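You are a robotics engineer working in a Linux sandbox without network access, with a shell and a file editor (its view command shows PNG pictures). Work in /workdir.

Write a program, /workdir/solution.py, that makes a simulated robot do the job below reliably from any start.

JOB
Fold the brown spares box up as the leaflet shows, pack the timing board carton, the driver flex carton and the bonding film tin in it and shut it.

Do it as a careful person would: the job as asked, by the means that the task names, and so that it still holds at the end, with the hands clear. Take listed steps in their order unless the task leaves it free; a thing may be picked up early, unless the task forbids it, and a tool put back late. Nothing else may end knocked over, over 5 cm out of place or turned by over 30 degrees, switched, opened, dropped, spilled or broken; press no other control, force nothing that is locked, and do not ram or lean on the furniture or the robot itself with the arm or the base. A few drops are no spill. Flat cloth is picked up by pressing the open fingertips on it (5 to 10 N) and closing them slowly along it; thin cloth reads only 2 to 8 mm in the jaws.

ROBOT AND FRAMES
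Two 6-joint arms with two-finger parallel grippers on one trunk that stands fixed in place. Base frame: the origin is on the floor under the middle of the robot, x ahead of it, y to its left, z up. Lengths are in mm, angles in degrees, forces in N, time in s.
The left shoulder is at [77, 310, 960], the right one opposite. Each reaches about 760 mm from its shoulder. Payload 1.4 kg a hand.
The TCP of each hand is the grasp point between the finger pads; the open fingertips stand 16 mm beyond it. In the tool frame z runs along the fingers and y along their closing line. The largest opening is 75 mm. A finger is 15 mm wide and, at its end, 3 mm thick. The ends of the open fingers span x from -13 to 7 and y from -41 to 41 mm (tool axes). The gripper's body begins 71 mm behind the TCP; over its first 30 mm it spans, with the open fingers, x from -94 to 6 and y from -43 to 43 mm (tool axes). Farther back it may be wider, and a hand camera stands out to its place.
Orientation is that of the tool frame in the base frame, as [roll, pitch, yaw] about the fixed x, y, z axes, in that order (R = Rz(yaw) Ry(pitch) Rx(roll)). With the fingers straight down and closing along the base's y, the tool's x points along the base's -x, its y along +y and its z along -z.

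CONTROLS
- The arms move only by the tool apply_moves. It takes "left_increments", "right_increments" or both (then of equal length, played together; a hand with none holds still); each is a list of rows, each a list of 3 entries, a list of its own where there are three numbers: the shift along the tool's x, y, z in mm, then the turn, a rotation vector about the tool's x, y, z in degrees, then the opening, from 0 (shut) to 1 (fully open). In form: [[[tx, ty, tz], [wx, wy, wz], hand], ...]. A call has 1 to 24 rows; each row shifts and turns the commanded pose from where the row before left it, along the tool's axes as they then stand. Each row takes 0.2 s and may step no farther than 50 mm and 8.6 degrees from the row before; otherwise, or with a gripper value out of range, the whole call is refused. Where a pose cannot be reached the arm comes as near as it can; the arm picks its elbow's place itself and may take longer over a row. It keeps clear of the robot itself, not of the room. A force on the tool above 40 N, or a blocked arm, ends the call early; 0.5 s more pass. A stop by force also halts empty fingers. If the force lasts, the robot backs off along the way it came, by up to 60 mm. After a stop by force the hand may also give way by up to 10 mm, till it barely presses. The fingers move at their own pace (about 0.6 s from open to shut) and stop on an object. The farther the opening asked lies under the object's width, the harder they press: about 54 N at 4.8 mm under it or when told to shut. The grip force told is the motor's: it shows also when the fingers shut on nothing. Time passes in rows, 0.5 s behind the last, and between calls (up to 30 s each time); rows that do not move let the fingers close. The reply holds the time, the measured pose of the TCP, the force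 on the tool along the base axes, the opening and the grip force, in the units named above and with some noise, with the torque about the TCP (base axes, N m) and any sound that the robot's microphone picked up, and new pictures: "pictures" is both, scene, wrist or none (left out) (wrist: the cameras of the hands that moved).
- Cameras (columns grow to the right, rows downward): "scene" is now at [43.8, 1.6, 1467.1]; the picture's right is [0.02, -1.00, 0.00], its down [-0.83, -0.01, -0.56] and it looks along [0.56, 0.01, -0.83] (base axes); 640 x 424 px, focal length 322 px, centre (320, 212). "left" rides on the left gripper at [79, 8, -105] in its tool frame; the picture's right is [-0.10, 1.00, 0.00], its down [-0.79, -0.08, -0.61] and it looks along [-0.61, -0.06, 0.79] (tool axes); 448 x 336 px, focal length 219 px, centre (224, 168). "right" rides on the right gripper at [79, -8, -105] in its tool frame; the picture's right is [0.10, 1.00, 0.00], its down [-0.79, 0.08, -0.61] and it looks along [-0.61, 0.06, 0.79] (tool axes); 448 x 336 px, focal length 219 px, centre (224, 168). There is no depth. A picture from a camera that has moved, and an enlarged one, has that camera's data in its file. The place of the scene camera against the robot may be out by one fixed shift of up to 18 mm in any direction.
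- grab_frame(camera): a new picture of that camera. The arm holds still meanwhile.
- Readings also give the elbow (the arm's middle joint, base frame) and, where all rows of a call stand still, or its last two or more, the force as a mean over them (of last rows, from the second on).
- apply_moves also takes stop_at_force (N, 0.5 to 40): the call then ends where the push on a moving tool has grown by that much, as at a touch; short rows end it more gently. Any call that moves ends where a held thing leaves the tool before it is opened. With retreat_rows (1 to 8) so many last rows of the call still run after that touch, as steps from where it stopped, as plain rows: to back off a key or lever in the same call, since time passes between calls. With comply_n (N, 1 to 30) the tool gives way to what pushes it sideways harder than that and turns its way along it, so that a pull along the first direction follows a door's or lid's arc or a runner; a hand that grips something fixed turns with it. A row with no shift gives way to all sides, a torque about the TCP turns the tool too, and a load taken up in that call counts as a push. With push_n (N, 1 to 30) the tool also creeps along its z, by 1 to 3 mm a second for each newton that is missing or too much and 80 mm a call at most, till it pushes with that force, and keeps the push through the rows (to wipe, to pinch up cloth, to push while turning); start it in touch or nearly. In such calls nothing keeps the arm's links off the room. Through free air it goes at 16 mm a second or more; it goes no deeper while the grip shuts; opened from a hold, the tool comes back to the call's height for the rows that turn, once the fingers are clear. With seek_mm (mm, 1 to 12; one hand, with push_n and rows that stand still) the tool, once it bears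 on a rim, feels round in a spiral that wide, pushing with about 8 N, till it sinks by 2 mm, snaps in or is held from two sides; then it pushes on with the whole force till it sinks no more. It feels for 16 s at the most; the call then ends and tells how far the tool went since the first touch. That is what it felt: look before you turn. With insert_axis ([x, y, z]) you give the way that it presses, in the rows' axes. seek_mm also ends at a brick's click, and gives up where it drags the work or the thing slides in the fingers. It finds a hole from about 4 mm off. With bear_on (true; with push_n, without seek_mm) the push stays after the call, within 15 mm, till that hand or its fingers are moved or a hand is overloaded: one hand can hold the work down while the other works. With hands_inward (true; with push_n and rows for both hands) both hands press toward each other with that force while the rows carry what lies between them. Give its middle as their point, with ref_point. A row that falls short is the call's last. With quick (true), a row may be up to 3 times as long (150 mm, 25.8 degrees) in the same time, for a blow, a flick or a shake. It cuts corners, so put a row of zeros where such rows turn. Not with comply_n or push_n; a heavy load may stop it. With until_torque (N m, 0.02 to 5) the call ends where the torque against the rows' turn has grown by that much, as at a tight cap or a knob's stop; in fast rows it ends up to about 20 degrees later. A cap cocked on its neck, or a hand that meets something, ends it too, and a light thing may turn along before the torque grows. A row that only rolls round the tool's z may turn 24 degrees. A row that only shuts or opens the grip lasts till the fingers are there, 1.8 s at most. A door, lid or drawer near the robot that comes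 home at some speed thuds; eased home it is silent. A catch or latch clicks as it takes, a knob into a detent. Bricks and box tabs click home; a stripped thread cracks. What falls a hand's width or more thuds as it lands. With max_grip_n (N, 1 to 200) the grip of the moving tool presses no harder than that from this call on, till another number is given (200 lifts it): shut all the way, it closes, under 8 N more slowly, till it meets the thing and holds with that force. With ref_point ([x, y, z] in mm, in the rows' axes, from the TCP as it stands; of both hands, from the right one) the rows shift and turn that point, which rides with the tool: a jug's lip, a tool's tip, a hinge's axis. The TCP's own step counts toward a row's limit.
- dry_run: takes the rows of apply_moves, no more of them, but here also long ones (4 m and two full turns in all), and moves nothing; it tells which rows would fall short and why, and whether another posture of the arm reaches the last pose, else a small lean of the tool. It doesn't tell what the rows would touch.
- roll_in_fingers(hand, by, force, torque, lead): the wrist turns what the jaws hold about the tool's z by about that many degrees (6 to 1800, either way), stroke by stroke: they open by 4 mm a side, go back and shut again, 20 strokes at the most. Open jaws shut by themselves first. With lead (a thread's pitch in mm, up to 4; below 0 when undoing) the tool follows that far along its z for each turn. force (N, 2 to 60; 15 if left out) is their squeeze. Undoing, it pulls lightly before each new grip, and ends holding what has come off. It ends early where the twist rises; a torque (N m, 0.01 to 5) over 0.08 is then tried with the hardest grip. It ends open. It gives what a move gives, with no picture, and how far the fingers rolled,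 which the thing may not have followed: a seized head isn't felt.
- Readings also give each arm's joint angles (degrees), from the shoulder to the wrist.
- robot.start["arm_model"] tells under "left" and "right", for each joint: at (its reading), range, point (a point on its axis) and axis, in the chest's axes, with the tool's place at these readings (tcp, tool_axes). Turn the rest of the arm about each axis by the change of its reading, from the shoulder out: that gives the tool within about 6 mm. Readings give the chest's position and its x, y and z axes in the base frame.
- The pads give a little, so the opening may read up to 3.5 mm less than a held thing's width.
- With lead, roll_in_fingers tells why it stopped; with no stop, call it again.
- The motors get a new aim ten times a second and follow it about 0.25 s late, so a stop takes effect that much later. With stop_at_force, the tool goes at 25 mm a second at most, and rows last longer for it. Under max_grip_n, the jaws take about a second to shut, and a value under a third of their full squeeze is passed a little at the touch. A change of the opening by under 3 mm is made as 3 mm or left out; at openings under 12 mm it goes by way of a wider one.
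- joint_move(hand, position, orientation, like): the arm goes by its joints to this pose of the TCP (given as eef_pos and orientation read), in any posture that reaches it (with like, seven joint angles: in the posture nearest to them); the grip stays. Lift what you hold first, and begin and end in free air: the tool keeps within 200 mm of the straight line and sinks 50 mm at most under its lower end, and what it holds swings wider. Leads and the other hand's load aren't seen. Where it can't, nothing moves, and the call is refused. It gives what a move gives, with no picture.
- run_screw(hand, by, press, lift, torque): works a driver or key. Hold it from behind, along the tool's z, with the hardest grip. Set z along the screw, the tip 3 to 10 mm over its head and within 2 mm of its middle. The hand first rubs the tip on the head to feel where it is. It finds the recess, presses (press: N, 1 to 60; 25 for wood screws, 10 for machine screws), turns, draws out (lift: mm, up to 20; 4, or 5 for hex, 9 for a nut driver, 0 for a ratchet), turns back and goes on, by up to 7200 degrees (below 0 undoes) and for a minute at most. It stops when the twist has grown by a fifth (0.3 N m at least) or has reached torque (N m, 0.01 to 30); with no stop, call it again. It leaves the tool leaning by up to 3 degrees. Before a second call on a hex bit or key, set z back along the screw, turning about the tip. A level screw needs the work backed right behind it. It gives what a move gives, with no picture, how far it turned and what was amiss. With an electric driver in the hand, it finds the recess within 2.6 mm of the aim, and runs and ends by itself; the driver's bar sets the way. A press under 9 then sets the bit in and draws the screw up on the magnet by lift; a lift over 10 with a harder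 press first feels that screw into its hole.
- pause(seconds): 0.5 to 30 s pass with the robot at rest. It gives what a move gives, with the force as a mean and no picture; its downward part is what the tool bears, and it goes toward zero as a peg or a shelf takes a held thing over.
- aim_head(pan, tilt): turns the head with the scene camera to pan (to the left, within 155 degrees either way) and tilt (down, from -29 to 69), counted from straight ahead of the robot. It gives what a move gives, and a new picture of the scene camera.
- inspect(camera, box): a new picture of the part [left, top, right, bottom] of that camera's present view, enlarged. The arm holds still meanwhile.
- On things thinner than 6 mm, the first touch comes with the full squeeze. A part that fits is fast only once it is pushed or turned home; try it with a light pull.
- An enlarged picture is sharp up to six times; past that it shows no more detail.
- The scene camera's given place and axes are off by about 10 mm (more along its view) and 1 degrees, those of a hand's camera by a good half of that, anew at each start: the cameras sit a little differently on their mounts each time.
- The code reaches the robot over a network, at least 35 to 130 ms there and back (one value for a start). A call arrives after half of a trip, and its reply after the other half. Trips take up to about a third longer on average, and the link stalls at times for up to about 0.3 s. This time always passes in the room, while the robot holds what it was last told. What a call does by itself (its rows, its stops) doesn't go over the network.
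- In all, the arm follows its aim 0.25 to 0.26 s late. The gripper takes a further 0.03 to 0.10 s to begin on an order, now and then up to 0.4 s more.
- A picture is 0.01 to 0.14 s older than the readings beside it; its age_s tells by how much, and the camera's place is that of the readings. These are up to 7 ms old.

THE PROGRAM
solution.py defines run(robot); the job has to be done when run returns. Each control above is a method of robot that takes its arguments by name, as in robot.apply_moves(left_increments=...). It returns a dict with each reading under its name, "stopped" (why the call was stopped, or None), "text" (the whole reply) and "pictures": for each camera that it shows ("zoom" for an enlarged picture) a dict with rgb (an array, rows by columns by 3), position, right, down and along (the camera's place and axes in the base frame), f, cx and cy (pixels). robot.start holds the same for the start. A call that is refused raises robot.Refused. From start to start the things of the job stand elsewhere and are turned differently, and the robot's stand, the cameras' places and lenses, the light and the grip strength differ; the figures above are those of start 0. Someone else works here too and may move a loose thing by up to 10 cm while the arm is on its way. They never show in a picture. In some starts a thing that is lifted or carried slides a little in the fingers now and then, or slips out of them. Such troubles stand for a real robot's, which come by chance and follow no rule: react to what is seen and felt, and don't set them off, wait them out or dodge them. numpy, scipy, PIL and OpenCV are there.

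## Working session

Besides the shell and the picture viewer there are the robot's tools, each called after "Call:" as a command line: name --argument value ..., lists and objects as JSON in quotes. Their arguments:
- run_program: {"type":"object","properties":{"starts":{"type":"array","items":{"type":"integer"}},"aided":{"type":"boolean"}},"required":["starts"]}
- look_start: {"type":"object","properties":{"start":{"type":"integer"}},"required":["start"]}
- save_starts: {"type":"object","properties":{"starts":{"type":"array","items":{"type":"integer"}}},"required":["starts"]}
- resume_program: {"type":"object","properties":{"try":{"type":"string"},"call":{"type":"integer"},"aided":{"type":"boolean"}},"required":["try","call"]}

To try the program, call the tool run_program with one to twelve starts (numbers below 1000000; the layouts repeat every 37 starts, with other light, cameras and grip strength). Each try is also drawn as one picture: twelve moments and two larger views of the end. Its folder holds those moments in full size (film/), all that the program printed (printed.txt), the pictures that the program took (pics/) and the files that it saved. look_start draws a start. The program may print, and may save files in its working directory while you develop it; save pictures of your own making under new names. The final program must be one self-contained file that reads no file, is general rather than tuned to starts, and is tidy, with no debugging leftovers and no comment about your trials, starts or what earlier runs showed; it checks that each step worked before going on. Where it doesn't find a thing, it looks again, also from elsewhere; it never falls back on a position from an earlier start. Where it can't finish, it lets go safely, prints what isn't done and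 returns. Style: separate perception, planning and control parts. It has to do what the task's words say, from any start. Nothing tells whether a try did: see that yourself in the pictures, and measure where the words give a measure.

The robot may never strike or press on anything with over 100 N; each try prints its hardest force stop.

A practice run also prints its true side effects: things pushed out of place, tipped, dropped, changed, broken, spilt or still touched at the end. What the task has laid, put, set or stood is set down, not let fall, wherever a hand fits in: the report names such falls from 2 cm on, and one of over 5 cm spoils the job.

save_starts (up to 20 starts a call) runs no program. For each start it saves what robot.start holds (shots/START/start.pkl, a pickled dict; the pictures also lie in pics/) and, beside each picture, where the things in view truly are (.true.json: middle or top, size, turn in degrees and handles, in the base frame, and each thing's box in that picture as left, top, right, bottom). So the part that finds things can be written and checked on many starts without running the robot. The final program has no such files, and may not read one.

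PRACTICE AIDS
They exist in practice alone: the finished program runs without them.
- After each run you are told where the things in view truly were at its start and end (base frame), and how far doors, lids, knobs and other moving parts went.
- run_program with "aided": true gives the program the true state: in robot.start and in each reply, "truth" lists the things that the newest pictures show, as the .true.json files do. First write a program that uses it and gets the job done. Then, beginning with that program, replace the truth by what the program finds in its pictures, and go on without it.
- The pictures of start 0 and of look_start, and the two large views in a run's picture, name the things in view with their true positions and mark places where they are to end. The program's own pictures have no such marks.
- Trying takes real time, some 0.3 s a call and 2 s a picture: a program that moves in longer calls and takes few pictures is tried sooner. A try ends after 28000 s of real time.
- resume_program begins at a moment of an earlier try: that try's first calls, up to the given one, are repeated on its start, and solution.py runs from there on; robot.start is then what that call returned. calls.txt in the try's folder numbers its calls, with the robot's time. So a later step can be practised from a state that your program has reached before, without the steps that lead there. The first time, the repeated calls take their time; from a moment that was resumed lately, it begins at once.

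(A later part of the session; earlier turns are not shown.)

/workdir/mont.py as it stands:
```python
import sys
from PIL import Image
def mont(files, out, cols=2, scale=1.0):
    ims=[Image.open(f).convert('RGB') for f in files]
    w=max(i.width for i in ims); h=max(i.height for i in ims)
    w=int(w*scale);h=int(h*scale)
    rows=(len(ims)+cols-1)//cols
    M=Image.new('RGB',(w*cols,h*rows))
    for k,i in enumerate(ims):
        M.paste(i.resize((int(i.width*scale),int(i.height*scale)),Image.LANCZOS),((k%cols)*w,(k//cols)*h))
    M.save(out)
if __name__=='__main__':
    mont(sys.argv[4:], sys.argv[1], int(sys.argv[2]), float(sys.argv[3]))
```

```bash
cd /workdir; cat src2/ctl.py; cat src2/blank.py
```

```text
from see import *

# =============================================================================
# Control
# =============================================================================

HANDS = {LEFT: 'left', RIGHT: 'right'}
JOINTS = [0, 1, 3, 4, 5, 6]                                 # the readings that belong to driven joints
LAG = np.array([0.22, 0.95, 0.45, 0.5, 0.57, 0.42])          # how far friction holds each joint back
STIFFNESS = np.radians([80, 80, 80, 10, 10, 10]) * 1000     # of the motors, N mm per degree
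FLEX = np.array([0.06, 0.05, 0.1, 0.4, 0.4, 0.4]) / 1000    # beyond the motors, degrees per N mm
PLAY = np.array([0.15, 0.0, 0.0, 0.05, 0.05, 0.05])         # of the gears, to either side
TIP = np.array([0.5, 0.0, 16.0])                            # between the ends of the fingers, in the tool frame
FULL_OPENING = 75.0
FINGER = np.vstack([cuboid((-5.5, 6.5), (0, 3), (16,)), cuboid((-80, 6.5), (0, 26), (-71,))])
PALM = np.vstack([cuboid((-94, 6), (-45, 45), (-71, -101)), cuboid((-84, -4), (-40, 40), (-190,))])
CAMERA_ARM = cuboid((0, 95), (-24, 24), (-90, -125))
NO_PUSH = np.zeros(3)
TRUNK_CORNER = np.array([159.0, 859.0])                     # x and z of the upper front edge of the robot's stand
# The balls that the robot keeps off its stand: their centres in the tool frame, their radii, and which finger they ride on.
BALL_CENTRES = np.array([[81, 0, -127]] + 2 * [[-71, 0, -80], [-19, 0, -45], [-2, 0, 0]], float)
BALL_RADII = np.array([30] + 2 * [48, 40, 24])
BALL_FINGERS = np.array([0, 1, 1, 1, -1, -1, -1])


def joint_angles(reply, hand):
    return np.array(reply[hand + '_joint angles'])[JOINTS]


def told_pose(reply, hand):
    rotation = Rotation.from_euler('xyz', reply[hand + '_orientation'], degrees=True).as_matrix()
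    return frame(rotation, reply[hand + '_eef_pos'])


class Chain:
    """The kinematics of an arm as its controller has them."""

    def __init__(self, start, hand):
        model = start['arm_model'][hand]
        chest = Z * round(start['chest position'][2])
        self.zero = np.array(model['at'])[JOINTS]
        self.low, self.high = np.array(model['range'])[JOINTS].T
        self.points = np.array(model['point'])[JOINTS] + chest
        self.axes = np.array(model['axis'])[JOINTS]
        self.tool = frame(orthonormal(*model['tool_axes']), model['tcp'] + chest)

    def links(self, angles):
        """The tool's pose, and a point and the axis of each joint."""
        pose, points, axes = np.eye(4), [], []
        for point, axis, angle in zip(self.points, self.axes, angles - self.zero):
            points.append(apply(pose, point))
            axes.append(pose[:3, :3] @ axis)
            pose = pose @ turn_about(point, axis, angle)
        return pose @ self.tool, np.array(points), np.array(axes)

    def pose(self, angles):
        return self.links(angles)[0]

    def solve(self, target, angles):
        """The joint angles near the given ones that reach the target, or None."""
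        scale = np.array([1, 1, 1, 3, 3, 3.0])
        for _ in range(60):
            pose, points, axes = self.links(angles)
            error = np.r_[target[:3, 3] - pose[:3, 3], rotvec(target[:3, :3] @ pose[:3, :3].T)] * scale
            if np.abs(error).max() < 0.02:
                return angles
            slopes = np.vstack([np.radians(np.cross(axes, pose[:3, 3] - points).T), axes.T]) * scale[:, None]
            change = np.linalg.solve(slopes.T @ slopes + 0.01 * np.eye(6), slopes.T @ error)
            angles = np.clip(angles + change * min(1, 20 / np.abs(change).max()), self.low, self.high)
        return None

    def trunk_margin(self, angles, opening):
        centres = apply(self.pose(angles), BALL_CENTRES + np.outer(BALL_FINGERS, Y * opening / 2))
        return (np.linalg.norm(np.maximum(centres[:, ::2] - TRUNK_CORNER, 0), axis=1) - BALL_RADII).min()

    def torques(self, angles, point, force):
        """The joint torques with which this point of the tool pushes with this force."""
        pose, points, axes = self.links(angles)
        return np.cross(axes, apply(pose, point) - points) @ force

    def weight_torques(self, angles):
        """The joint torques that carry the arm's own weight."""
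        pose, points, axes = self.links(angles)
        middles = (points[1:4] + points[2:5]) / 2
        centres = [*middles, apply(pose, [-44, 0, -150]), apply(pose, [-35, 0, -90])]
        torques = np.zeros(6)
        for link, (centre, weight) in enumerate(zip(centres, (13.7, 9.8, 4.4, 3.9, 6.9)), 2):
            torques[:link] += weight * np.cross(axes[:link], centre - points[:link])[:, 2]
        return torques


class Step:
    """What an arm is to do at one moment. What is left out stays as it was."""

    def __init__(self, pose=None, opening=None, push=None, point=None, angles=None):
        self.pose = pose            # of the tool
        self.opening = opening      # of the fingers
        self.push = push            # the force with which the tool is to push
        self.point = point          # the point of the tool that pushes
        self.angles = angles        # of the joints, worked out from the pose

    def towards(self, other, part, angles):
        """The step that lies this part of the way to another one."""
        def blend(mine, its):
            return mine if its is None else mine + (np.asarray(its, float) - mine) * part
        return Step(None, blend(self.opening, other.opening), blend(self.push, other.push),
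                    blend(self.point, other.point), angles)


class Arm:
    """One soft arm: where it truly is, and the command that brings it to a pose with a push."""

    def __init__(self, start, hand):
        self.hand = hand
        self.chain = Chain(start, hand)
        self.camera = inverse(told_pose(start, hand)) @ View(start['pictures'][hand]).pose
        self.offsets = np.zeros(6)          # true joint angles less their readings
        self.mount = np.eye(4)              # true place of the arm's foot against its told one
        self.lens = np.eye(4)               # true place of the hand camera against its told one
        self.read(start)
        self.goal = Step(opening=self.width, point=TIP)
        self.forget_command()

    def read(self, reply):
        """Takes the joint angles from the told pose, which is given more finely than they are."""
        coarse = joint_angles(reply, self.hand)
        fine = self.chain.solve(told_pose(reply, self.hand), coarse)
        self.width = reply[self.hand + '_grip_width']
        self.reading = coarse if fine is None or np.abs(fine - coarse).max() > 0.3 else fine

    def forget_command(self):
        """Takes the present readings as the command, as the robot does after a stop."""
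        self.command = self.reading.copy()
        self.lead = np.zeros(6)             # against the friction
        self.trim = np.zeros(6)             # against the error that was left
        self.goal = Step(None, self.goal.opening, NO_PUSH, self.goal.point, self.angles)

    def slack(self, angles, strain):
        """How far the links lie beyond the readings when the command leads these by the strain."""
        friction = np.clip(strain, -LAG, LAG)
        torques = self.chain.weight_torques(angles) + STIFFNESS * (strain - friction)
        return self.offsets - FLEX * torques - PLAY * friction / LAG

    @property
    def angles(self):
        return self.reading + self.slack(self.reading, self.command - self.reading)

    @property
    def pose(self):
        return self.pose_at(self.angles)

    @property
    def aim(self):
        return self.pose_at(self.goal.angles)

    @property
    def miss(self):
        """How far the pushing point is from its goal."""
        return apply(self.pose, self.goal.point) - apply(self.aim, self.goal.point)

    def pose_at(self, angles):
        return self.mount @ self.chain.pose(angles)

    def fingers(self):
        """The corners of each finger."""
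        return [apply(self.pose, (FINGER + Y * self.width / 2) * [1, way, 1]) for way in (1, -1)]

    def solids(self):
        """The corners of convex solids that enclose the arm and the hand."""
        joints = apply(self.mount, self.chain.links(self.angles)[1])[:, None] + cuboid(*[(-45, 45)] * 3)
        links = [np.vstack(pair) for pair in zip(joints[1:], joints[2:])]
        return links + [apply(self.pose, PALM), apply(self.pose, CAMERA_ARM)] + self.fingers()

    def solve(self, pose, near, opening=0.0):
        angles = self.chain.solve(inverse(self.mount) @ pose, near)
        return angles if angles is not None and self.chain.trunk_margin(angles, opening) > 0 else None

    def line(self, steps, stride=20.0, turn=5.0, rise=4.0, last=None, least=1):
        """A path along straight lines through the steps, by at most this stride, turn and rise of force a row."""
        path = [last or self.goal]
        for step in steps:
            first = path[-1]
            start = self.pose_at(first.angles)
            end = start if step.pose is None else step.pose
            count = max(least, steps_between(start, end, stride, turn))
            if step.push is not None:
                count = max(count, int(np.ceil(length(step.push - first.push) / rise)))
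            for k in range(1, count + 1):
                row = first.towards(step, k / count, None)
                row.angles = self.solve(between(start, end, k / count), path[-1].angles, row.opening)
                if row.angles is None:
                    raise Trouble(f'the {self.hand} hand cannot reach {end[:3, 3].round()}')
                path.append(row)
        return path[1:]

    def rest_of(self, path):
        """The part of a path that lies ahead."""
        return path[np.argmin([length(step.angles - self.angles) for step in path]):]

    def command_for(self, step):
        """The command for the next step: it leads by the friction and by the push."""
        change = step.angles - self.goal.angles
        self.lead = np.clip(self.lead + 6 * change, -LAG, LAG)
        self.trim *= 0.97 ** np.abs(change).max()
        self.goal = step
        strain = self.lead + self.trim + self.chain.torques(step.angles, step.point, step.push) / STIFFNESS
        command = step.angles - self.slack(step.angles, strain) + strain
        return np.clip(command, self.chain.low + 0.1, self.chain.high - 0.1)

    def correct(self):
        """Changes lead and trim so that the joints make up what they still lack."""
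        lack = self.goal.angles - self.angles
        pose, points, axes = self.chain.links(self.angles)
        levers = np.linalg.norm(np.cross(axes, apply(pose, self.goal.point) - points), axis=1)
        lacking = np.abs(np.radians(lack)) * levers > 0.5
        sliding = np.sign(lack) * self.lead > 0.5 * LAG
        self.trim += np.where(lacking & sliding, 0.8 * lack, 0)
        self.trim[lacking & ~sliding] = 0
        self.lead = np.where(lacking & ~sliding, np.sign(lack) * LAG * 0.7, self.lead)

    def rows_needed(self, command):
        return steps_between(self.chain.pose(self.command), self.chain.pose(command), 44, 7.6)

    def rows(self, command, count):
        """That many rows of apply_moves, which lead to the command."""
        poses = [self.chain.pose(self.command + (command - self.command) * k / count) for k in range(count + 1)]
        self.command = command
        twists = [twist_of(inverse(first) @ last) for first, last in zip(poses, poses[1:])]
        opening = float(np.clip(self.goal.opening / FULL_OPENING, 0, 1))
        return [[twist[:3].tolist(), twist[3:].tolist(), opening] for twist in twists]

    def calibrate(self, sightings):
        """Fits the arm's errors to sightings (reading, command, true pose of the camera, its covariance)."""
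        spread = np.r_[[3.0] * 6, 6, 6, 6, 0.7, 0.7, 0.7, 15, 15, 15, 1, 1, 2]
        self.offsets = np.zeros(6)
        angles = [reading + self.slack(reading, command - reading) for reading, command, *_ in sightings]
        noise = np.diag([0.3, 0.3, 0.3, 0.1, 0.1, 0.1]) ** 2
        whiteners = [np.linalg.inv(np.linalg.cholesky(covariance + noise)) for *_, covariance in sightings]

        def mount(errors):
            return shift(self.chain.points[0]) @ nudge(errors[12:]) @ shift(-self.chain.points[0])

        def misses(errors):
            foot, lens = mount(errors), self.camera @ nudge(errors[6:12])
            twists = [whitener @ twist_of(inverse(seen) @ foot @ self.chain.pose(q + errors[:6]) @ lens)
                      for q, whitener, (_, _, seen, _) in zip(angles, whiteners, sightings)]
            return np.r_[np.ravel(twists), errors / spread]

        errors = least_squares(misses, np.zeros(18), x_scale=spread, max_nfev=6).x
        fit = least_squares(misses, errors, x_scale=spread, loss='soft_l1', f_scale=2, max_nfev=10)
        self.offsets, self.lens, self.mount = fit.x[:6], nudge(fit.x[6:12]), mount(fit.x)
        self.goal.angles = self.angles
        return float(np.median(np.abs(fit.fun[:-18])))


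class Rig:
    """Both arms and the cameras."""

    def __init__(self, robot):
        self.robot = robot
        self.arms = {side: Arm(robot.start, hand) for side, hand in HANDS.items()}
        self.casts = {camera: colour_cast(picture) for camera, picture in robot.start['pictures'].items()}
        self.head = None                    # the latest wide view of the scene camera
        self.head_error = np.eye(4)         # true pose of that camera against its told one
        self.clock = robot.start['clock']
        self.clicks = 0

    def note(self, reply):
        self.clock = reply['clock']
        self.clicks += (reply.get('heard') or '').count('click')
        for arm in self.arms.values():
            arm.read(reply)
        return reply

    def synchronise(self, side):
        """Makes the robot's command and the one kept here the same, by a move to a stated pose."""
        arm = self.arms[side]
        pose = arm.chain.pose(arm.command)
        orientation = Rotation.from_matrix(pose[:3, :3]).as_euler('xyz', degrees=True)
        try:
            self.note(self.robot.joint_move(hand=arm.hand, position=pose[:3, 3].tolist(), orientation=orientation.tolist(),
                                            like=np.insert(arm.command, 2, 0).tolist()))
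        except self.robot.Refused:
            arm.forget_command()

    def play(self, paths, **options):
        """Runs the arms together along their paths, given by side."""
        rows = {self.arms[side]: [] for side in paths}
        holding = any(arm.goal.opening == 0 and arm.width > 1.5 for arm in rows)
        for k in range(max(map(len, paths.values()))):
            commands = {arm: arm.command_for(path[min(k, len(path) - 1)]) for arm, path in zip(rows, paths.values())}
            count = max(arm.rows_needed(command) for arm, command in commands.items())
            for arm, command in commands.items():
                rows[arm] += arm.rows(command, count)
        for first in range(0, max(map(len, rows.values())), 24):
            increments = {arm.hand + '_increments': each[first:first + 24] for arm, each in rows.items()}
            try:
                reply = self.note(self.robot.apply_moves(**increments, **options))
                hitch = reply['stopped'] or ('out of reach' if 'out of reach' in reply['text'] else None)
            except self.robot.Refused as refusal:
                hitch = str(refusal)
            if hitch:
                rest = {side: arm.rest_of(paths.get(side, [arm.goal])) for side, arm in self.arms.items()}
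                for side in SIDES:
                    self.arms[side].forget_command()
                for side in SIDES:
                    self.synchronise(side)
                if holding or 'left the tool' not in hitch:
                    raise Trouble(f'a move was cut short ({hitch})')
                return self.play(rest)      # only a panel has slid from between fingers that were guiding it

    def move(self, side, *steps, stride=20.0, turn=5.0, **options):
        self.play({side: self.arms[side].line(steps, stride, turn)}, **options)

    def move_both(self, steps, stride=20.0, turn=5.0):
        """Moves the hands through their steps, given by side, so that they reach each step together."""
        paths = {side: [self.arms[side].goal] for side in steps}
        for together in zip(*steps.values()):
            count = max(len(self.arms[side].line([step], stride, turn, last=paths[side][-1]))
                        for side, step in zip(steps, together))
            for side, step in zip(steps, together):
                paths[side] += self.arms[side].line([step], last=paths[side][-1], least=count)
        self.play({side: path[1:] for side, path in paths.items()})

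    def settle(self, *sides, within=1.2):
        """Corrects the commands till the hands, in free air, are at their goals."""
        for _ in range(4):
            astray = [side for side in sides if length(self.arms[side].miss) > within]
            if not astray:
                return
            for side in astray:
                self.arms[side].correct()
            self.play({side: [self.arms[side].goal] for side in astray})

    def grip(self, side, force, thickness, what):
        """Shuts the fingers with this force and checks that something of this thickness is between them."""
        self.move(side, Step(opening=0), max_grip_n=force)
        if abs(self.arms[side].width - thickness) > 4:
            self.move(side, Step(), Step())
        self.check_grip(side, thickness, what)

    def check_grip(self, side, thickness, what):
        if not max(1.0, thickness - 6) < self.arms[side].width < thickness + 6:
            raise Trouble(f'the {HANDS[side]} hand does not hold {what}')

    def wait(self, seconds):
        self.note(self.robot.pause(seconds=seconds))

    def turn_head(self, pan, tilt):
        self.note(self.robot.aim_head(pan=pan, tilt=tilt))

    def picture(self, camera):
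        return View(self.robot.grab_frame(camera=camera)['pictures'][camera], self.casts[camera])

    def hand_view(self, side):
        """A picture of this hand's camera, with the camera's true pose."""
        arm = self.arms[side]
        view = self.picture(arm.hand)
        view.pose = arm.pose @ arm.camera @ arm.lens
        view.hide(arm.fingers(), 12)
        return view

    def from_head(self, view, pose):
        view.pose = pose
        view.hide([solid for arm in self.arms.values() for solid in arm.solids()], round(view.focal / 120))
        return view

    def scene_view(self):
        view = self.picture('scene')
        self.head = self.from_head(view, self.head_error @ view.pose)
        return self.head

    def close_view(self, points, margin):
        """An enlarged picture of the scene camera that shows these points with a margin in mm."""
        pixels = self.head.project(points[:, None] + cuboid((-margin, margin), (-margin, margin), (0,))).reshape(-1, 2)
        size = np.array(self.head.rgb.shape[1::-1], float)
        half = size / 2 * min(1.0, (np.ptp(pixels, axis=0) / size).max())
        middle = np.clip((pixels.min(0) + pixels.max(0)) / 2, half, size - half)
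        box = [int(round(edge)) for edge in (*(middle - half), *(middle + half))]
        picture = self.robot.inspect(camera='scene', box=box)['pictures']['zoom']
        return self.from_head(View(picture, self.casts['scene']), self.head.pose)

    def shift_world(self, correction):
        """Moves the frame in which all places are given."""
        self.head_error = correction @ self.head_error
        self.head.pose = correction @ self.head.pose
        for arm in self.arms.values():
            arm.mount = correction @ arm.mount
from geo import *

# =============================================================================
# The box. Its frame lies on the table under the middle of its base: x to the
# right, y towards the lid, z up. A crease reads 0 when flat and 90 when folded.
# =============================================================================

CARD = 2.7
LEFT, RIGHT = SIDES = (-1, 1)
BLANK_MIDDLE = np.array([0, 56.0, 0])


def mirrored(outline):
    return [(-x, y) for x, y in outline[::-1]]


def symmetric(half):
    return half + mirrored(half)


class Panel:
    """A flat part of the blank and the crease that joins it to its parent."""

    def __init__(self, parent, crease, axis, outline):
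        self.parent = parent
        self.crease = np.array([*crease, CARD / 2])
        self.axis = np.array(axis, float)
        self.outline = np.array(outline, float)


def die_cut():
    """The panels by name, parents first, with their outlines counter-clockwise."""
    panels = {
        'base': Panel(None, (0, 0), X, symmetric([(86.5, -69), (86.5, 69)])),
        'front': Panel('base', (0, -69), -X, symmetric([(88, -114.2), (88, -74), (86.8, -69)])),
        'top': Panel('front', (0, -114.2), -X, symmetric([(83.5, -120.9), (83.9, -114.2)])),
        'inner': Panel('top', (0, -120.9), -X, symmetric(
            [(29.9, -162.7), (31.8, -165.7), (63.3, -165.7), (65.1, -162.7), (81, -162.7), (83.5, -120.9)])),
        'back': Panel('base', (0, 69), X, symmetric([(86.5, 69), (86.5, 113.8)])),
        'lid': Panel('back', (0, 113.8), X, symmetric([(82.9, 113.8), (82.9, 241.8)])),
        'flap': Panel('lid', (0, 241.8), X, symmetric([(77.1, 241.8), (65.7, 278.8)])),
    }
    for side, place in ((RIGHT, list), (LEFT, mirrored)):
        panels['side', side] = Panel('base', (86.5 * side, 0), -side * Y, place(
            [(86.5, -65.8), (131.7, -65.8), (131.7, 65.8), (86.5, 65.8)]))
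        panels['front ear', side] = Panel(('side', side), (0, -65.8), -X, place(
            [(89.9, -65.8), (89.9, -123.6), (119.8, -123.6), (129.7, -103.4), (129.7, -65.8)]))
        panels['back ear', side] = Panel(('side', side), (0, 65.8), X, place(
            [(89.9, 65.8), (129.7, 65.8), (129.7, 98.5), (120.1, 117.8), (89.9, 117.8)]))
        panels['wing', side] = Panel('lid', (82 * side, 0), -side * Y, place(
            [(82, 120.4), (89.3, 121.8), (97.9, 128.3), (107.8, 140.5), (119.3, 160.8), (119.3, 220.8), (82, 236)]))
    return panels


PANELS = die_cut()
SLOTS = [np.array(place([(29.4, -64), (29.4, -59.8), (66.1, -59.8), (66.1, -64)])) for place in (list, mirrored)]


def panel_poses(folds):
    """For each panel, the pose that takes it from the flat blank to where these crease angles put it."""
    poses = {'base': np.eye(4)}
    for name, panel in PANELS.items():
        if panel.parent:
            poses[name] = poses[panel.parent] @ turn_about(panel.crease, panel.axis, folds[name])
    return poses


def on_card(point):
    def within(outline):
        return cv2.pointPolygonTest(np.float32(outline), (float(point[0]), float(point[1])), True) > -0.01
    return any(within(panel.outline) for panel in PANELS.values()) and not any(map(within, SLOTS))


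def edge_points(outline):
    """Points 5 mm apart along an outline, and its direction at each."""
    samples = []
    for first, last in zip(outline, np.roll(outline, -1, 0)):
        span = length(last - first)
        along = np.r_[last - first, 0] / span
        count = int(span / 5) if span > 8 else 0
        samples += [(np.r_[first, 0] + along * (2.5 + (span - 5) * (k + 0.5) / count), along) for k in range(count)]
    return np.array(samples).transpose(1, 0, 2)


def flat_rim():
    """Points along the cut edges of the flat blank, their directions, and the ways that lead off the card."""
    outlines = [panel.outline for panel in PANELS.values()] + SLOTS
    points, tangents = np.hstack([edge_points(outline) for outline in outlines])
    normals = np.cross(tangents, Z)
    cut = [not on_card(point) for point in points + 1.2 * normals]
    return points[cut] + Z * CARD, tangents[cut], normals[cut]


RIM, RIM_TANGENTS, RIM_NORMALS = flat_rim()
RIM_SLITS = np.array([on_card(point) for point in RIM + 6 * RIM_NORMALS])
EDGES = {name: edge_points(panel.outline) for name, panel in PANELS.items()}
CORNERS = {name: np.array([[*corner, z] for z in (0, CARD) for corner in panel.outline])
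           for name, panel in PANELS.items()}


def panel_corners(box, folds):
    return [apply(box @ pose, CORNERS[name]) for name, pose in panel_poses(folds).items()]


def panel_edges(box, folds, along=0.0):
    """Points along all edges of all panels, on both faces; each moved on by so much along its edge."""
    return np.vstack([apply(box @ pose, EDGES[name][0] + along * EDGES[name][1] + Z * face)
                      for name, pose in panel_poses(folds).items() for face in (0, CARD)])


def with_walls(side, front_ear, back_ear):
    """Crease angles that are the same on the left and on the right."""
    return {(name, each): angle for each in SIDES
            for name, angle in (('side', side), ('front ear', front_ear), ('back ear', back_ear))}


FLAT = {name: 0.0 for name in PANELS}
TRAY = {**FLAT, **with_walls(90, 90, 87), 'front': 90, 'top': 90, 'inner': 90}
SHUT = {**TRAY, 'back': 88, 'lid': 92, 'flap': 88, ('wing', LEFT): 90, ('wing', RIGHT): 90}


class Item:
    """A thing to be packed. Its frame lies under its middle, with x along its length."""

    HEIGHT = 18.0

    def __init__(self, name, hue, size, berth, symmetry):
        self.name = name
        self.hue = hue              # direction of its colour in the plane of log red/green and log blue/green
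        self.size = np.array(size)
        self.berth = berth          # its place in the box, lengthwise along y
        self.symmetry = symmetry    # a turn after which it grips and packs as before
        self.round = symmetry < 90
        if self.round:
            outline = direction(np.arange(0, 360, 10)).T * self.size / 2
        else:
            corners = np.array([[1, 1], [-1, 1], [-1, -1], [1, -1]]) * self.size / 2
            outline = np.vstack([corners, edge_points(corners)[0, :, :2]])
        self.points = np.array([[*point, z] for z in (0, self.HEIGHT) for point in outline])
        self.radius = float(np.linalg.norm(outline, axis=1).max())

    def turns(self):
        """The turns about its upright axis that leave it as it was."""
        return [level(0, 0, 0, yaw) for yaw in range(0, 360, self.symmetry)]

    def berths(self, box):
        return [box @ level(*self.berth, CARD, 90) @ turn for turn in self.turns()]


ITEMS = [Item('timing board carton', 21, (92, 46), (-44, 2), 180),
         Item('driver flex carton', 125, (50, 46), (36, 29), 90),
         Item('bonding film tin', -134, (46, 46), (36, -26), 30)]
```

```bash
cd /workdir; cat src2/geo.py; ls dev2; cat dev2/h.py; cat dev2/fake.py
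```

```text
from contextlib import suppress
from functools import partial
from itertools import product

import cv2
import numpy as np
from scipy import ndimage
from scipy.optimize import least_squares
from scipy.spatial.transform import Rotation

# =============================================================================
# Geometry. Poses are 4 x 4 matrices; lengths in mm, angles in degrees.
# =============================================================================

X, Y, Z = np.eye(3)


class Trouble(Exception):
    """A step of the job cannot be finished."""


def sin(degrees):
    return np.sin(np.radians(degrees))


def cos(degrees):
    return np.cos(np.radians(degrees))


def direction(degrees):
    return np.array([cos(degrees), sin(degrees)])


def length(vector):
    return float(np.linalg.norm(vector))


def wrap(degrees, period=360.0):
    """The same angle between minus and plus half a period."""
    return (degrees + period / 2) % period - period / 2


def rot(axis, degrees):
    x, y, z = np.asarray(axis) / length(axis)
    cross = np.array([[0, -z, y], [z, 0, -x], [-y, x, 0]])
    return np.eye(3) + sin(degrees) * cross + (1 - cos(degrees)) * cross @ cross


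def rotvec(rotation):
    return Rotation.from_matrix(rotation).as_rotvec(degrees=True)


def frame(rotation=np.eye(3), origin=(0, 0, 0)):
    pose = np.eye(4)
    pose[:3, :3], pose[:3, 3] = rotation, origin
    return pose


def level(x, y, z, yaw):
    return frame(rot(Z, yaw), [x, y, z])


def shift(offset):
    return frame(origin=offset)


def turn_about(point, axis, degrees):
    rotation = rot(axis, degrees)
    return frame(rotation, point - rotation @ point)


def nudge(twist):
    """The pose for a shift followed by a rotation vector."""
    return frame(Rotation.from_rotvec(twist[3:], degrees=True).as_matrix(), twist[:3])


def twist_of(pose):
    return np.r_[pose[:3, 3], rotvec(pose[:3, :3])]


def inverse(pose):
    return frame(pose[:3, :3].T, -pose[:3, :3].T @ pose[:3, 3])


def apply(pose, points):
    return np.asarray(points, float) @ pose[:3, :3].T + pose[:3, 3]


def yaw_of(pose):
    return float(np.degrees(np.arctan2(pose[1, 0], pose[0, 0])))


def apart(first, last):
    """How far two level poses lie apart, and by how much they are turned against each other."""
    return length(last[:2, 3] - first[:2, 3]), abs(wrap(yaw_of(last) - yaw_of(first)))


def between(first, last, part):
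    return first @ nudge(twist_of(inverse(first) @ last) * part)


def steps_between(first, last, stride, turn):
    """How many steps of at most this stride and turn lead from one pose to another."""
    twist = twist_of(inverse(first) @ last)
    return int(np.ceil(max(length(twist[:3]) / stride, length(twist[3:]) / turn, 1)))


def cuboid(xs, ys, zs):
    return np.array(list(product(xs, ys, zs)), float)


def orthonormal(*columns):
    return Rotation.from_matrix(np.column_stack(columns)).as_matrix()
fake.py
h.py
t1.py
t2.py
t3.py
t4.py
t5.py
t6.py
t7.py
t8.py
"""Dev harness: logs truth, saves state after each step, resumes from a saved state."""
import sys,pickle,time,os; sys.path.insert(0,'/workdir/src2'); sys.dont_write_bytecode=True
import job,bench,ctl; from job import *
np.set_printoptions(precision=1,suppress=True,linewidth=200)
NAMES={'front wall':'front','wall top':'top','inner wall':'inner','back wall':'back','lid':'lid','lid flap':'flap'}
for s_,w_ in ((LEFT,'left'),(RIGHT,'right')): NAMES.update({w_+' side':('side',s_),w_+' front ear':('front ear',s_),w_+' back ear':('back ear',s_),w_+' lid wing':('wing',s_)})
def short(n): return n if isinstance(n,str) else 'LR'[n[1]>0]+''.join(w[0] for w in n[0].split())
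def who(depth=2):
    f=sys._getframe(depth)
    while f.f_back and (f.f_code.co_filename.endswith(('ctl.py','h.py','bench.py')) and not f.f_code.co_filename.endswith('job.py') or f.f_code.co_name in('go','approach','park','press_on','let_up','look')): f=f.f_back
    return f'{f.f_code.co_name}:{f.f_lineno}'
def log(*a):
    with open('log.txt','a') as f: print(*a,file=f)
class Spy:
    def __init__(s,robot,n=0,truth=None):
        s.robot=robot; s.start=robot.start; s.n=n; s.truth=truth or {}; s.Refused=robot.Refused; s.see(robot.start)
    def see(s,r):
        for t in r.get('truth',None) or []: s.truth[t['name'].replace('brown spares box ','')]=t
        return r
    def __getattr__(s,name):
        def f(*a,**k):
            s.n+=1; r=s.see(getattr(s.robot,name)(*a,**k))
            if r.get('stopped'): print('  !!',s.n,who(),r['stopped'])
            if 'left_joint angles' in r and name!='grab_frame':
                line=f"{s.n} {who()} t={r['clock']:.0f} {ang()} {tbox()} {r.get('heard') or ''}"
                for side,arm in H.arms.items():
                    if arm.hand+'_increments' in k:
                        q=arm.reading; arm.read(r); B=inverse(H.bench.box)
                        line+=f" |{arm.hand[0]} {apply(B@arm.pose,arm.goal.point).round()} miss{(B[:3,:3]@arm.miss).round()} F{(-B[:3,:3]@np.array(r[arm.hand+'_contact_force'])).round()} w{arm.width}"
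                log(line.replace('. ',' ').replace('.]',']').replace('  ',' ').replace('  ',' ').replace('[ ','['))
                with open('text.txt','a') as f: f.write(f"--- {s.n}\n"+r['text'][:r['text'].find('truth')]+'\n')
            return r
        return f
_L={}
def tfolds(): return {NAMES[k]:t['now'] for k,t in H.rig.robot.truth.items() if k in NAMES and 'now' in t}
def ang(full=False):
    F=tfolds(); out=' '.join(f'{short(k)}={v:.0f}' for k,v in F.items() if (abs(v)>1.5 if full else abs(v-_L.get(k,0))>1.5))
    _L.update({k:v for k,v in F.items() if full or abs(v-_L.get(k,0))>1.5}); return out
def tbox():
    t=H.rig.robot.truth.get('brown spares box'); return '' if t is None else '(%d,%d,%d%s)'%(*t['centre'][:2],t['yaw'],',tilt %d'%t['tilt'] if t['tilt'] else '')
def hook():
    fb,lb,cv=Bench.find_box,bench.locate_box,Rig.close_view; last={}
    def locate(view,box,folds,free):
        r=lb(view,box,folds,free); last['share']=r[2]; n=H.rig.robot.n
        im=view.rgb.copy(); im[view.hidden>0]//=2; c,_=cv2.findContours(np.uint8(view.silhouette(r[0],r[1])),cv2.RETR_LIST,cv2.CHAIN_APPROX_NONE); cv2.drawContours(im,c,-1,(0,255,255),1)
        cv2.imwrite(f'fit_{n:03d}.jpg',im[...,::-1]); pickle.dump((view.rgb,view.pose,view.focal,view.centre,view.hidden>0,H.rig.casts['scene'],box,folds,free,tfolds()),open(f'fit_{n:03d}.pkl','wb')); return r
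    def find_box(s,*free,**k):
        try: fb(s,*free,**k)
        finally:
            t=H.rig.robot.truth.get('brown spares box'); F=tfolds()
            log(f"  LOOK {H.rig.robot.n} {who()} share {last.get('share',0):.2f}",*( [s.box[:2,3]-t['centre'][:2],'%.1f'%wrap(yaw_of(s.box)-t['yaw'])] if t else []),*[f'{short(n)} {s.folds[n]:.0f}/{F.get(n,0):.0f}' for n in free])
    bench.locate_box=locate; Bench.find_box=find_box
    si=Bench.spot_item
    def spot(s,view,item,near):
        ok=si(s,view,item,near); t=H.rig.robot.truth.get(item.name); n=H.rig.robot.n
        pickle.dump((view.rgb,view.pose,view.focal,view.centre,view.colours.astype('f2'),item.name,near),open(f'item_{n:03d}.pkl','wb'))
        log(f"  ITEM {n} {who()} {item.name}",ok,*([s.items[item][:2,3]-t['centre'][:2],'%.1f'%wrap(yaw_of(s.items[item])-t['yaw'],item.symmetry),'z',t['centre'][2],t['tilt']] if t and ok else [])); return ok
    Bench.spot_item=spot
    ca=Arm.calibrate
    def cal(s,x):
        r=ca(s,x); log('  CAL',s.hand,len(x),'%.2f'%r,s.offsets,apply(s.mount,s.chain.points[0])-s.chain.points[0]); return r
    Arm.calibrate=cal
def save(name):
    sp=H.rig.robot; H.rig.robot=None; items=H.bench.items; H.bench.items={ITEMS.index(i):p for i,p in items.items()}
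    pickle.dump((H,sp.n,sp.truth),open(f'{name}.pkl','wb')); H.rig.robot=sp; H.bench.items=items
def begin(robot,path=None):
    global H
    if path is None: H=Hands(Spy(robot))
    else:
        H,n,truth=pickle.load(open(f'/workdir/runs/{path}.pkl','rb')); H.rig.robot=Spy(robot,n,truth); H.bench.items={ITEMS[i]:p for i,p in H.bench.items.items()}
    hook(); return H
def steps(which,quiet=()):
    for k in which:
        name,step,creases=job_steps()[k]; ok=attempt(H,name,step,creases); save(f's{k}')
        line=f'{k} {name[:20]} {"" if ok else "FAILED "}call {H.rig.robot.n} t={H.rig.clock:.0f} {tbox()} {ang(True)}'; log('STEP',line)
        if k not in quiet or not ok: print(line)
        if not ok: return False
    return True

def whole(robot):
    begin(robot); ok=steps(range(16),quiet=range(15))
    with suppress(Trouble): H.park(*SIDES)
"""Kinematic stand-in: runs job steps with nominal perception; reports margins."""
import sys,pickle,json,glob,time; sys.path.insert(0,'/workdir/src2'); sys.dont_write_bytecode=True
import job,plan; from job import *
np.set_printoptions(precision=1,suppress=True,linewidth=200)
def _segd(a,b,c,d):
    t=np.linspace(0,1,8)[:,None]; P=a+(b-a)*t; Q=c+(d-c)*t
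    return np.linalg.norm(P[:,None]-Q[None],axis=2).min()
def _caps(ch,q):
    pose,p,ax=ch.links(q); T=lambda v:apply(pose,v)
    return [(p[2],p[3],45),(p[3],p[4],55),(p[4],p[5],50),(p[5],T([-44,0,-96]),47),(T([-21,0,-70]),T([0,0,0]),16),(T([79,0,-105]),T([30,0,-120]),18)]
def gap(arms,ql,qr):
    A=_caps(arms[LEFT].chain,ql);B=_caps(arms[RIGHT].chain,qr)
    G=np.array([[_segd(a[0],a[1],b[0],b[1])-a[2]-b[2] for b in B] for a in A])
    return round(G.min()),tuple(map(int,np.unravel_index(G.argmin(),G.shape)))
def who():
    f=sys._getframe(2)
    while f.f_back and (f.f_code.co_filename.endswith(('ctl.py','fake.py')) or f.f_code.co_name in('go','approach','park','press_on','let_up')): f=f.f_back
    return f'{f.f_code.co_name}:{f.f_lineno}'
class FakeRig(Rig):
    def play(self,paths,**o):
        for k in range(max(map(len,paths.values()))):
            n=1
            for side,path in paths.items():
                a=self.arms[side]; st=path[min(k,len(path)-1)]; c=a.command_for(st); n=max(n,a.rows_needed(c)); a.command=c
                a.reading=a.command-(a.lead+a.trim+a.chain.torques(st.angles,st.point,st.push)/STIFFNESS)
                a.width=max(float(st.opening),self.held.get(side,0))
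                if st.opening>self.held.get(side,0)+5: self.held[side]=0
                for q in (a.command,a.reading):
                    m=np.minimum(q-a.chain.low,a.chain.high-q); self.low('joint',round(m.min(),1),a.hand[0]+str(m.argmin())); self.low('elbow',round(q[2]),a.hand[0])
                    self.low('trunk',round(a.chain.trunk_margin(q,st.opening)),a.hand[0])
                self.low('table',apply(a.aim,cuboid((-94,6),(-43,43),(-71,-101)).tolist()+CAMERA_ARM.tolist())[:,2].min()-740,a.hand[0])
                if self.bench.room: self.low('leaf',self.bench.room.short_of_leaflet(np.vstack(a.solids()[2:])).min(),a.hand[0])
            L,R=self.arms[LEFT],self.arms[RIGHT]
            if length(L.aim[:3,3]-R.aim[:3,3])<350: self.low('gap',*min(gap(self.arms,L.command,R.command),gap(self.arms,L.reading,R.reading)))
            self.clock+=.2*n
        self.clock+=.7; self.clicks+=1
    def low(self,k,v,w):
        if k not in self.worst or v<self.worst[k][0]: self.worst[k]=(v,w,who())
    def settle(self,*a,**k): pass
    def wait(self,s): self.clock+=s
    def synchronise(self,s): pass
    def grip(self,side,f,t,w): self.held[side]=t; self.move(side,Step(opening=0))
    def check_grip(self,*a): pass
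    def hand_view(self,s): return None
    def report(self,tag):
        lim=dict(joint=6,elbow=38,trunk=15,table=25,gap=12,leaf=30)
        print(f'{tag[:22]:22s} t={self.clock:.0f}',' '.join(f'{k}={float(v):.0f}:{w}@{c}'.replace(', ',',') for k,(v,w,c) in sorted(self.worst.items()) if v<lim[k])); self.worst={}
class FakeBench(Bench):
    def find_box(s,*a,**k): pass
    def box_has_moved(s): return False
    def find_item(s,i): return True
    def spot_item(s,*a): return True
class R:
    def __init__(s,st): s.start=st
LEAF={}
def fake(n,leaf=None):
    st=pickle.load(open(f'/workdir/shots/{n}/start.pkl','rb')); h=Hands(R(st)); g=h.rig; g.__class__=FakeRig; g.worst={}; g.held={}; b=g.bench=h.bench; b.__class__=FakeBench
    T=json.load(open(glob.glob(f'/workdir/shots/{n}/pics/*scene.true.json')[0])); T=T if isinstance(T,list) else T['things']; T={t['name']:t for t in T}
    P=lambda t:level(*t['centre'][:2],740,t['yaw'])
    b.box=P(T['brown spares box']); b.items={i:P(T[i.name]) for i in ITEMS}
    p=st['pictures']['scene']; b.room=Room(View(p,colour_cast(p)),740); e=b.room.edge
    x=leaf or {2:660,4:690,5:660,7:645,15:625,17:700}.get(n,e+500); b.room.leaflet=np.array([[x,-200],[x,200.]])
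    job.item_candidates=lambda v,i,t:[b.items[i][:3,3]]
    h.go({s:Step(parking_pose(s,740)) for s in SIDES}); g.worst={}; g.clock=0
    return h
if __name__=='__main__':
    first,last=int(sys.argv[1]),int(sys.argv[2])
    for n in map(int,sys.argv[3:]):
        h=fake(n); print('== start',n,h.bench.room.edge,h.bench.room.leaflet[0,0])
        for name,step,_ in job_steps()[first:last]:
            t=time.time()
            try: step(h)
            except Trouble as e: print('  TROUBLE',name,e); import traceback; print([f'{f.name}:{f.lineno}' for f in traceback.extract_tb(e.__traceback__)]); break
            h.rig.report(name)
```

```bash
cd /workdir; grep -h "CAL.* 1[0-2] \|CAL.* [7-9] " runs/06[5-9]*/log.txt runs/070*/log.txt; ls runs | tail -12; grep -h STEP runs/070_start0/log.txt | cut -c1-150; nproc
```

```text
  CAL left 10 0.52 [ 0.5  0.3 -0.5 -1.6 -0.2  2.2] [13.3  9.1  7.1]
  CAL right 12 0.64 [-0.2 -0.5 -0.3  2.8  1.5  1.1] [23.7  7.6  2.7]
  CAL left 11 0.40 [-0.3 -0.5  0.1 -2.2 -0.3 -0.1] [-1.2 -3.7 14.6]
  CAL right 12 0.47 [-0.  -0.5 -0.3  2.9 -0.9  4.3] [19.5 -7.1 13. ]
  CAL left 12 0.70 [-0.7 -0.1 -0.6 -4.4  1.5 -4.7] [-36.8  -1.    3.7]
  CAL right 10 0.54 [ 1.3 -0.9 -0.9  3.4  1.5 -2. ] [ 5.5  7.6 -4. ]
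  CAL left 12 0.42 [ 0.4 -0.9  1.   0.7 -0.3  2.4] [22.2 -3.9 -1.3]
  CAL right 12 0.46 [-0.8 -1.2 -0.1  2.4 -0.8  1. ] [17.8 -5.  -3.1]
  CAL left 11 0.69 [-0.3 -1.1 -0.9 -3.3 -0.4 -1.4] [-25.5 -20.2   3.2]
  CAL right 12 0.47 [-0.2 -0.1  0.4 -1.7  0.2 -5.2] [-12.9 -11.7   3.5]
065_start2
065_start4
065_start5
065_start7
066_start12
067_start12
068_start12
069_start12
070_start0
070_start15
070_start18
070_start7
STEP 0 find the box call 7 t=3 (442,23,-69) 
STEP 1 calibrate the left a call 34 t=45 (442,23,-69) 
STEP 2 calibrate the right  call 61 t=87 (442,23,-69) 
STEP 3 find the free part o call 61 t=87 (442,23,-69) 
STEP 4 draw the blank into  call 103 t=150 (382,-4,-88) 
STEP 5 fold the left side u call 125 t=189 (382,-1,-88) Ls=69
STEP 6 fold the right side  call 145 t=226 (386,12,-88) Ls=85 Lfe=-10 Lbe=-10 Rs=68
STEP 7 set the sides uprigh call 168 t=261 (387,17,-89) Ls=91 Lfe=-22 Lbe=-22 Rfe=-10 Rs=87 Rbe=-11
STEP 8 fold the right ears  call 207 t=357 (373,-4,-90) Ls=90 Lfe=-22 Lbe=-22 Rfe=87 Rs=88 Rbe=87
STEP 9 fold the left ears i call 232 t=440 (373,-2,-90) Ls=91 Lfe=87 Lbe=87 Rfe=87 Rs=88 Rbe=87
STEP 10 roll the front wall call 293 t=526 (439,-16,-51) Ls=91 Lfe=90 Lbe=86 Rfe=90 front=89 top=88 inner=91 Rs=89 Rbe=87
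STEP 11 fold the back wall a call 351 t=668 (435,-28,-55) Ls=91 Lfe=90 Lbe=87 Rfe=90 back=29 Lw=90 front=89 top=87 inner=92 Rs=89 Rbe=89 Rw=90 flap=51
STEP 12 pack the timing boar call 373 t=702 (431,-23,-55) Ls=91 Lfe=90 Lbe=87 Rfe=90 back=29 Lw=90 front=89 top=87 inner=92 Rs=89 Rbe=89 Rw=90 flap=51
STEP 13 pack the driver flex call 393 t=732 (431,-23,-55) Ls=91 Lfe=90 Lbe=87 Rfe=90 back=29 Lw=90 front=89 top=87 inner=92 Rs=89 Rbe=89 Rw=90 flap=51
STEP 14 pack the bonding fil call 417 t=763 (431,-23,-55) Ls=91 Lfe=90 Lbe=87 Rfe=90 back=29 Lw=90 front=89 top=87 inner=92 Rs=89 Rbe=89 Rw=90 flap=51
STEP 15 shut the box FAILED call 464 t=833 (416,-31,-1) Ls=91 Lfe=90 Lbe=90 Rfe=90 back=87 Lw=90 front=89 top=86 lid=92 inner=94 Rs=89 Rbe=89 Rw=90 fl
2
```

```bash
cd /workdir; grep -h "LOOK" runs/070_start0/log.txt runs/070_start18/log.txt | cut -c1-170
```

```text
  LOOK 7 find_blank:116 share 0.99 [ 6.2 -2.4] 0.1
  LOOK 34 calibrate:129 share 1.00 [ 6.1 -2.4] 0.1
  LOOK 61 calibrate:129 share 1.00 [ 6.1 -2.5] 0.1
  LOOK 83 make_way:509 share 1.00 [-3.2  2.9] 0.1
  LOOK 94 attempt:691 share 1.00 [-3.1  2.9] 0.1
  LOOK 103 draw_into_place:150 share 0.99 [-3.3  3.6] -0.1
  LOOK 125 fold_side:191 share 1.00 [-2.9  3.8] -0.2 Ls 70/69
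  LOOK 145 fold_side:191 share 0.83 [-3.3  3.5] -0.1 Rs 70/68
  LOOK 168 set_sides:234 share 0.84 [-2.9  3.4] 0.5 Ls 90/91 Rs 88/87
  LOOK 181 carry:87 share 0.82 [-2.5  3. ] 0.2
  LOOK 207 fold_ears:254 share 0.90 [-3.5  2.8] 0.3
  LOOK 232 fold_ears:254 share 0.97 [-3.5  2.9] 0.2
  LOOK 244 carry:87 share 0.98 [-3.3  2.6] -0.2
  LOOK 293 fold_front:292 share 0.77 [-3.3  2.4] -0.0
  LOOK 308 carry:87 share 0.69 [-2.9  4.2] 0.3
  LOOK 319 raise_back:427 share 0.63 [-3.2  3.9] -0.1 back 44/44
  LOOK 347 carry:87 share 0.95 [0.3 4.2] -0.2 back 31/30
  LOOK 351 fold_lid:403 share 0.79 [-3.   3.5] -0.2 back 29/29 flap 51/51 Rw 92/90 Lw 98/90
  LOOK 372 pack:517 share 0.83 [-2.6  3.4] -0.1
  LOOK 392 pack:517 share 0.82 [-2.6  3.5] -0.1
  LOOK 416 pack:517 share 0.83 [-2.7  3.4] -0.1
  LOOK 429 carry:87 share 0.65 [-1.6  4.2] -0.1 back 26/29 lid 2/-0 flap 52/51
  LOOK 439 tuck_flap:628 share 0.61 [-2.9  2.9] 0.2 lid 60/60 flap 50/51
  LOOK 444 tuck_flap:640 share 0.29 [-3.9 -1.1] 0.2 lid 81/88
  LOOK 451 attempt:691 share 0.75 [-3.9  3.8] 0.3 back 86/86 lid 84/84 flap 73/91
  LOOK 458 shut_box:591 share 0.45 [-3.9  2.8] 0.3 lid 92/92
  LOOK 460 shut_box:591 share 0.53 [-6.7  5. ] -179.3 lid 86/92
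  LOOK 462 attempt:691 share 0.61 [-6.5  5.6] -179.8 back 87/87 lid 87/92 flap 88/88
  LOOK 464 attempt:691 share 0.68 [-6.8  5.6] -179.7 back 87/87 lid 90/92 flap 88/88
  LOOK 7 find_blank:116 share 1.00 [ 11.4 -11.5] -0.9
  LOOK 34 calibrate:129 share 1.00 [ 11.4 -11.5] -0.9
  LOOK 63 calibrate:129 share 1.00 [ 11.5 -11.4] -0.9
  LOOK 85 make_way:509 share 1.00 [-8.4 -7. ] -0.9
  LOOK 105 make_way:509 share 1.00 [-8.6 -7.1] -0.9
  LOOK 113 draw_into_place:150 share 0.99 [-9.1 -6. ] -0.9
  LOOK 122 draw_into_place:150 share 0.98 [-8.5 -5. ] -0.7
  LOOK 129 draw_into_place:150 share 0.97 [-8.7 -5.5] -0.5
  LOOK 149 fold_side:191 share 0.92 [-9.1 -5.5] -0.5 Ls 69/70
  LOOK 171 fold_side:191 share 0.73 [-8.8 -4.3] -0.5 Rs 69/70
  LOOK 194 set_sides:234 share 0.86 [-8.7 -5.5] -0.7 Ls 87/88 Rs 89/88
  LOOK 209 carry:87 share 0.81 [-8.8 -6.2] -0.3
  LOOK 235 fold_ears:254 share 0.90 [-8.4 -5.9] -0.1
  LOOK 260 fold_ears:254 share 0.91 [-8.8 -6. ] -0.1
  LOOK 277 carry:87 share 0.97 [-8.6 -6.6] -0.5
  LOOK 310 fold_front:292 share 0.95 [-9.4 -6. ] -0.4
  LOOK 322 carry:87 share 0.76 [-8.7 -4.7] -0.1
  LOOK 333 raise_back:427 share 0.82 [-8.8 -6.2] -0.7 back 44/44
  LOOK 360 carry:87 share 0.95 [-6.9 -4.9] -0.7 back 30/31
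  LOOK 364 fold_lid:403 share 0.94 [-8.8 -5.8] -0.5 back 30/30 flap 52/51 Rw 90/89 Lw 98/90
  LOOK 389 pack:517 share 0.96 [-8.2 -5.2] -0.2
  LOOK 412 pack:517 share 0.95 [-8.4 -5. ] -0.3
  LOOK 434 pack:517 share 0.97 [-8.2 -5.3] -0.1
  LOOK 448 carry:87 share 0.94 [-8.2 -5.2] -0.2 back 27/29 lid 2/-0 flap 50/51
  LOOK 458 tuck_flap:628 share 0.84 [-9.1 -5.3] -0.2 lid 64/63 flap 51/51
  LOOK 466 tuck_flap:640 share 0.73 [-8.4 -6. ] -0.7 lid 85/86
  LOOK 473 shut_box:591 share 0.90 [-8.6 -5.7] -0.4 lid 92/93
```

```bash
cd /workdir; ls runs/070_start0/fit_4*.jpg; python3 mont.py tmp/m.png 2 1.0 runs/070_start0/fit_444.jpg runs/070_start0/fit_458.jpg runs/070_start18/fit_466.jpg runs/070_start18/fit_473.jpg
```

```text
runs/070_start0/fit_416.jpg
runs/070_start0/fit_429.jpg
runs/070_start0/fit_439.jpg
runs/070_start0/fit_444.jpg
runs/070_start0/fit_451.jpg
runs/070_start0/fit_458.jpg
runs/070_start0/fit_460.jpg
runs/070_start0/fit_462.jpg
runs/070_start0/fit_464.jpg
```

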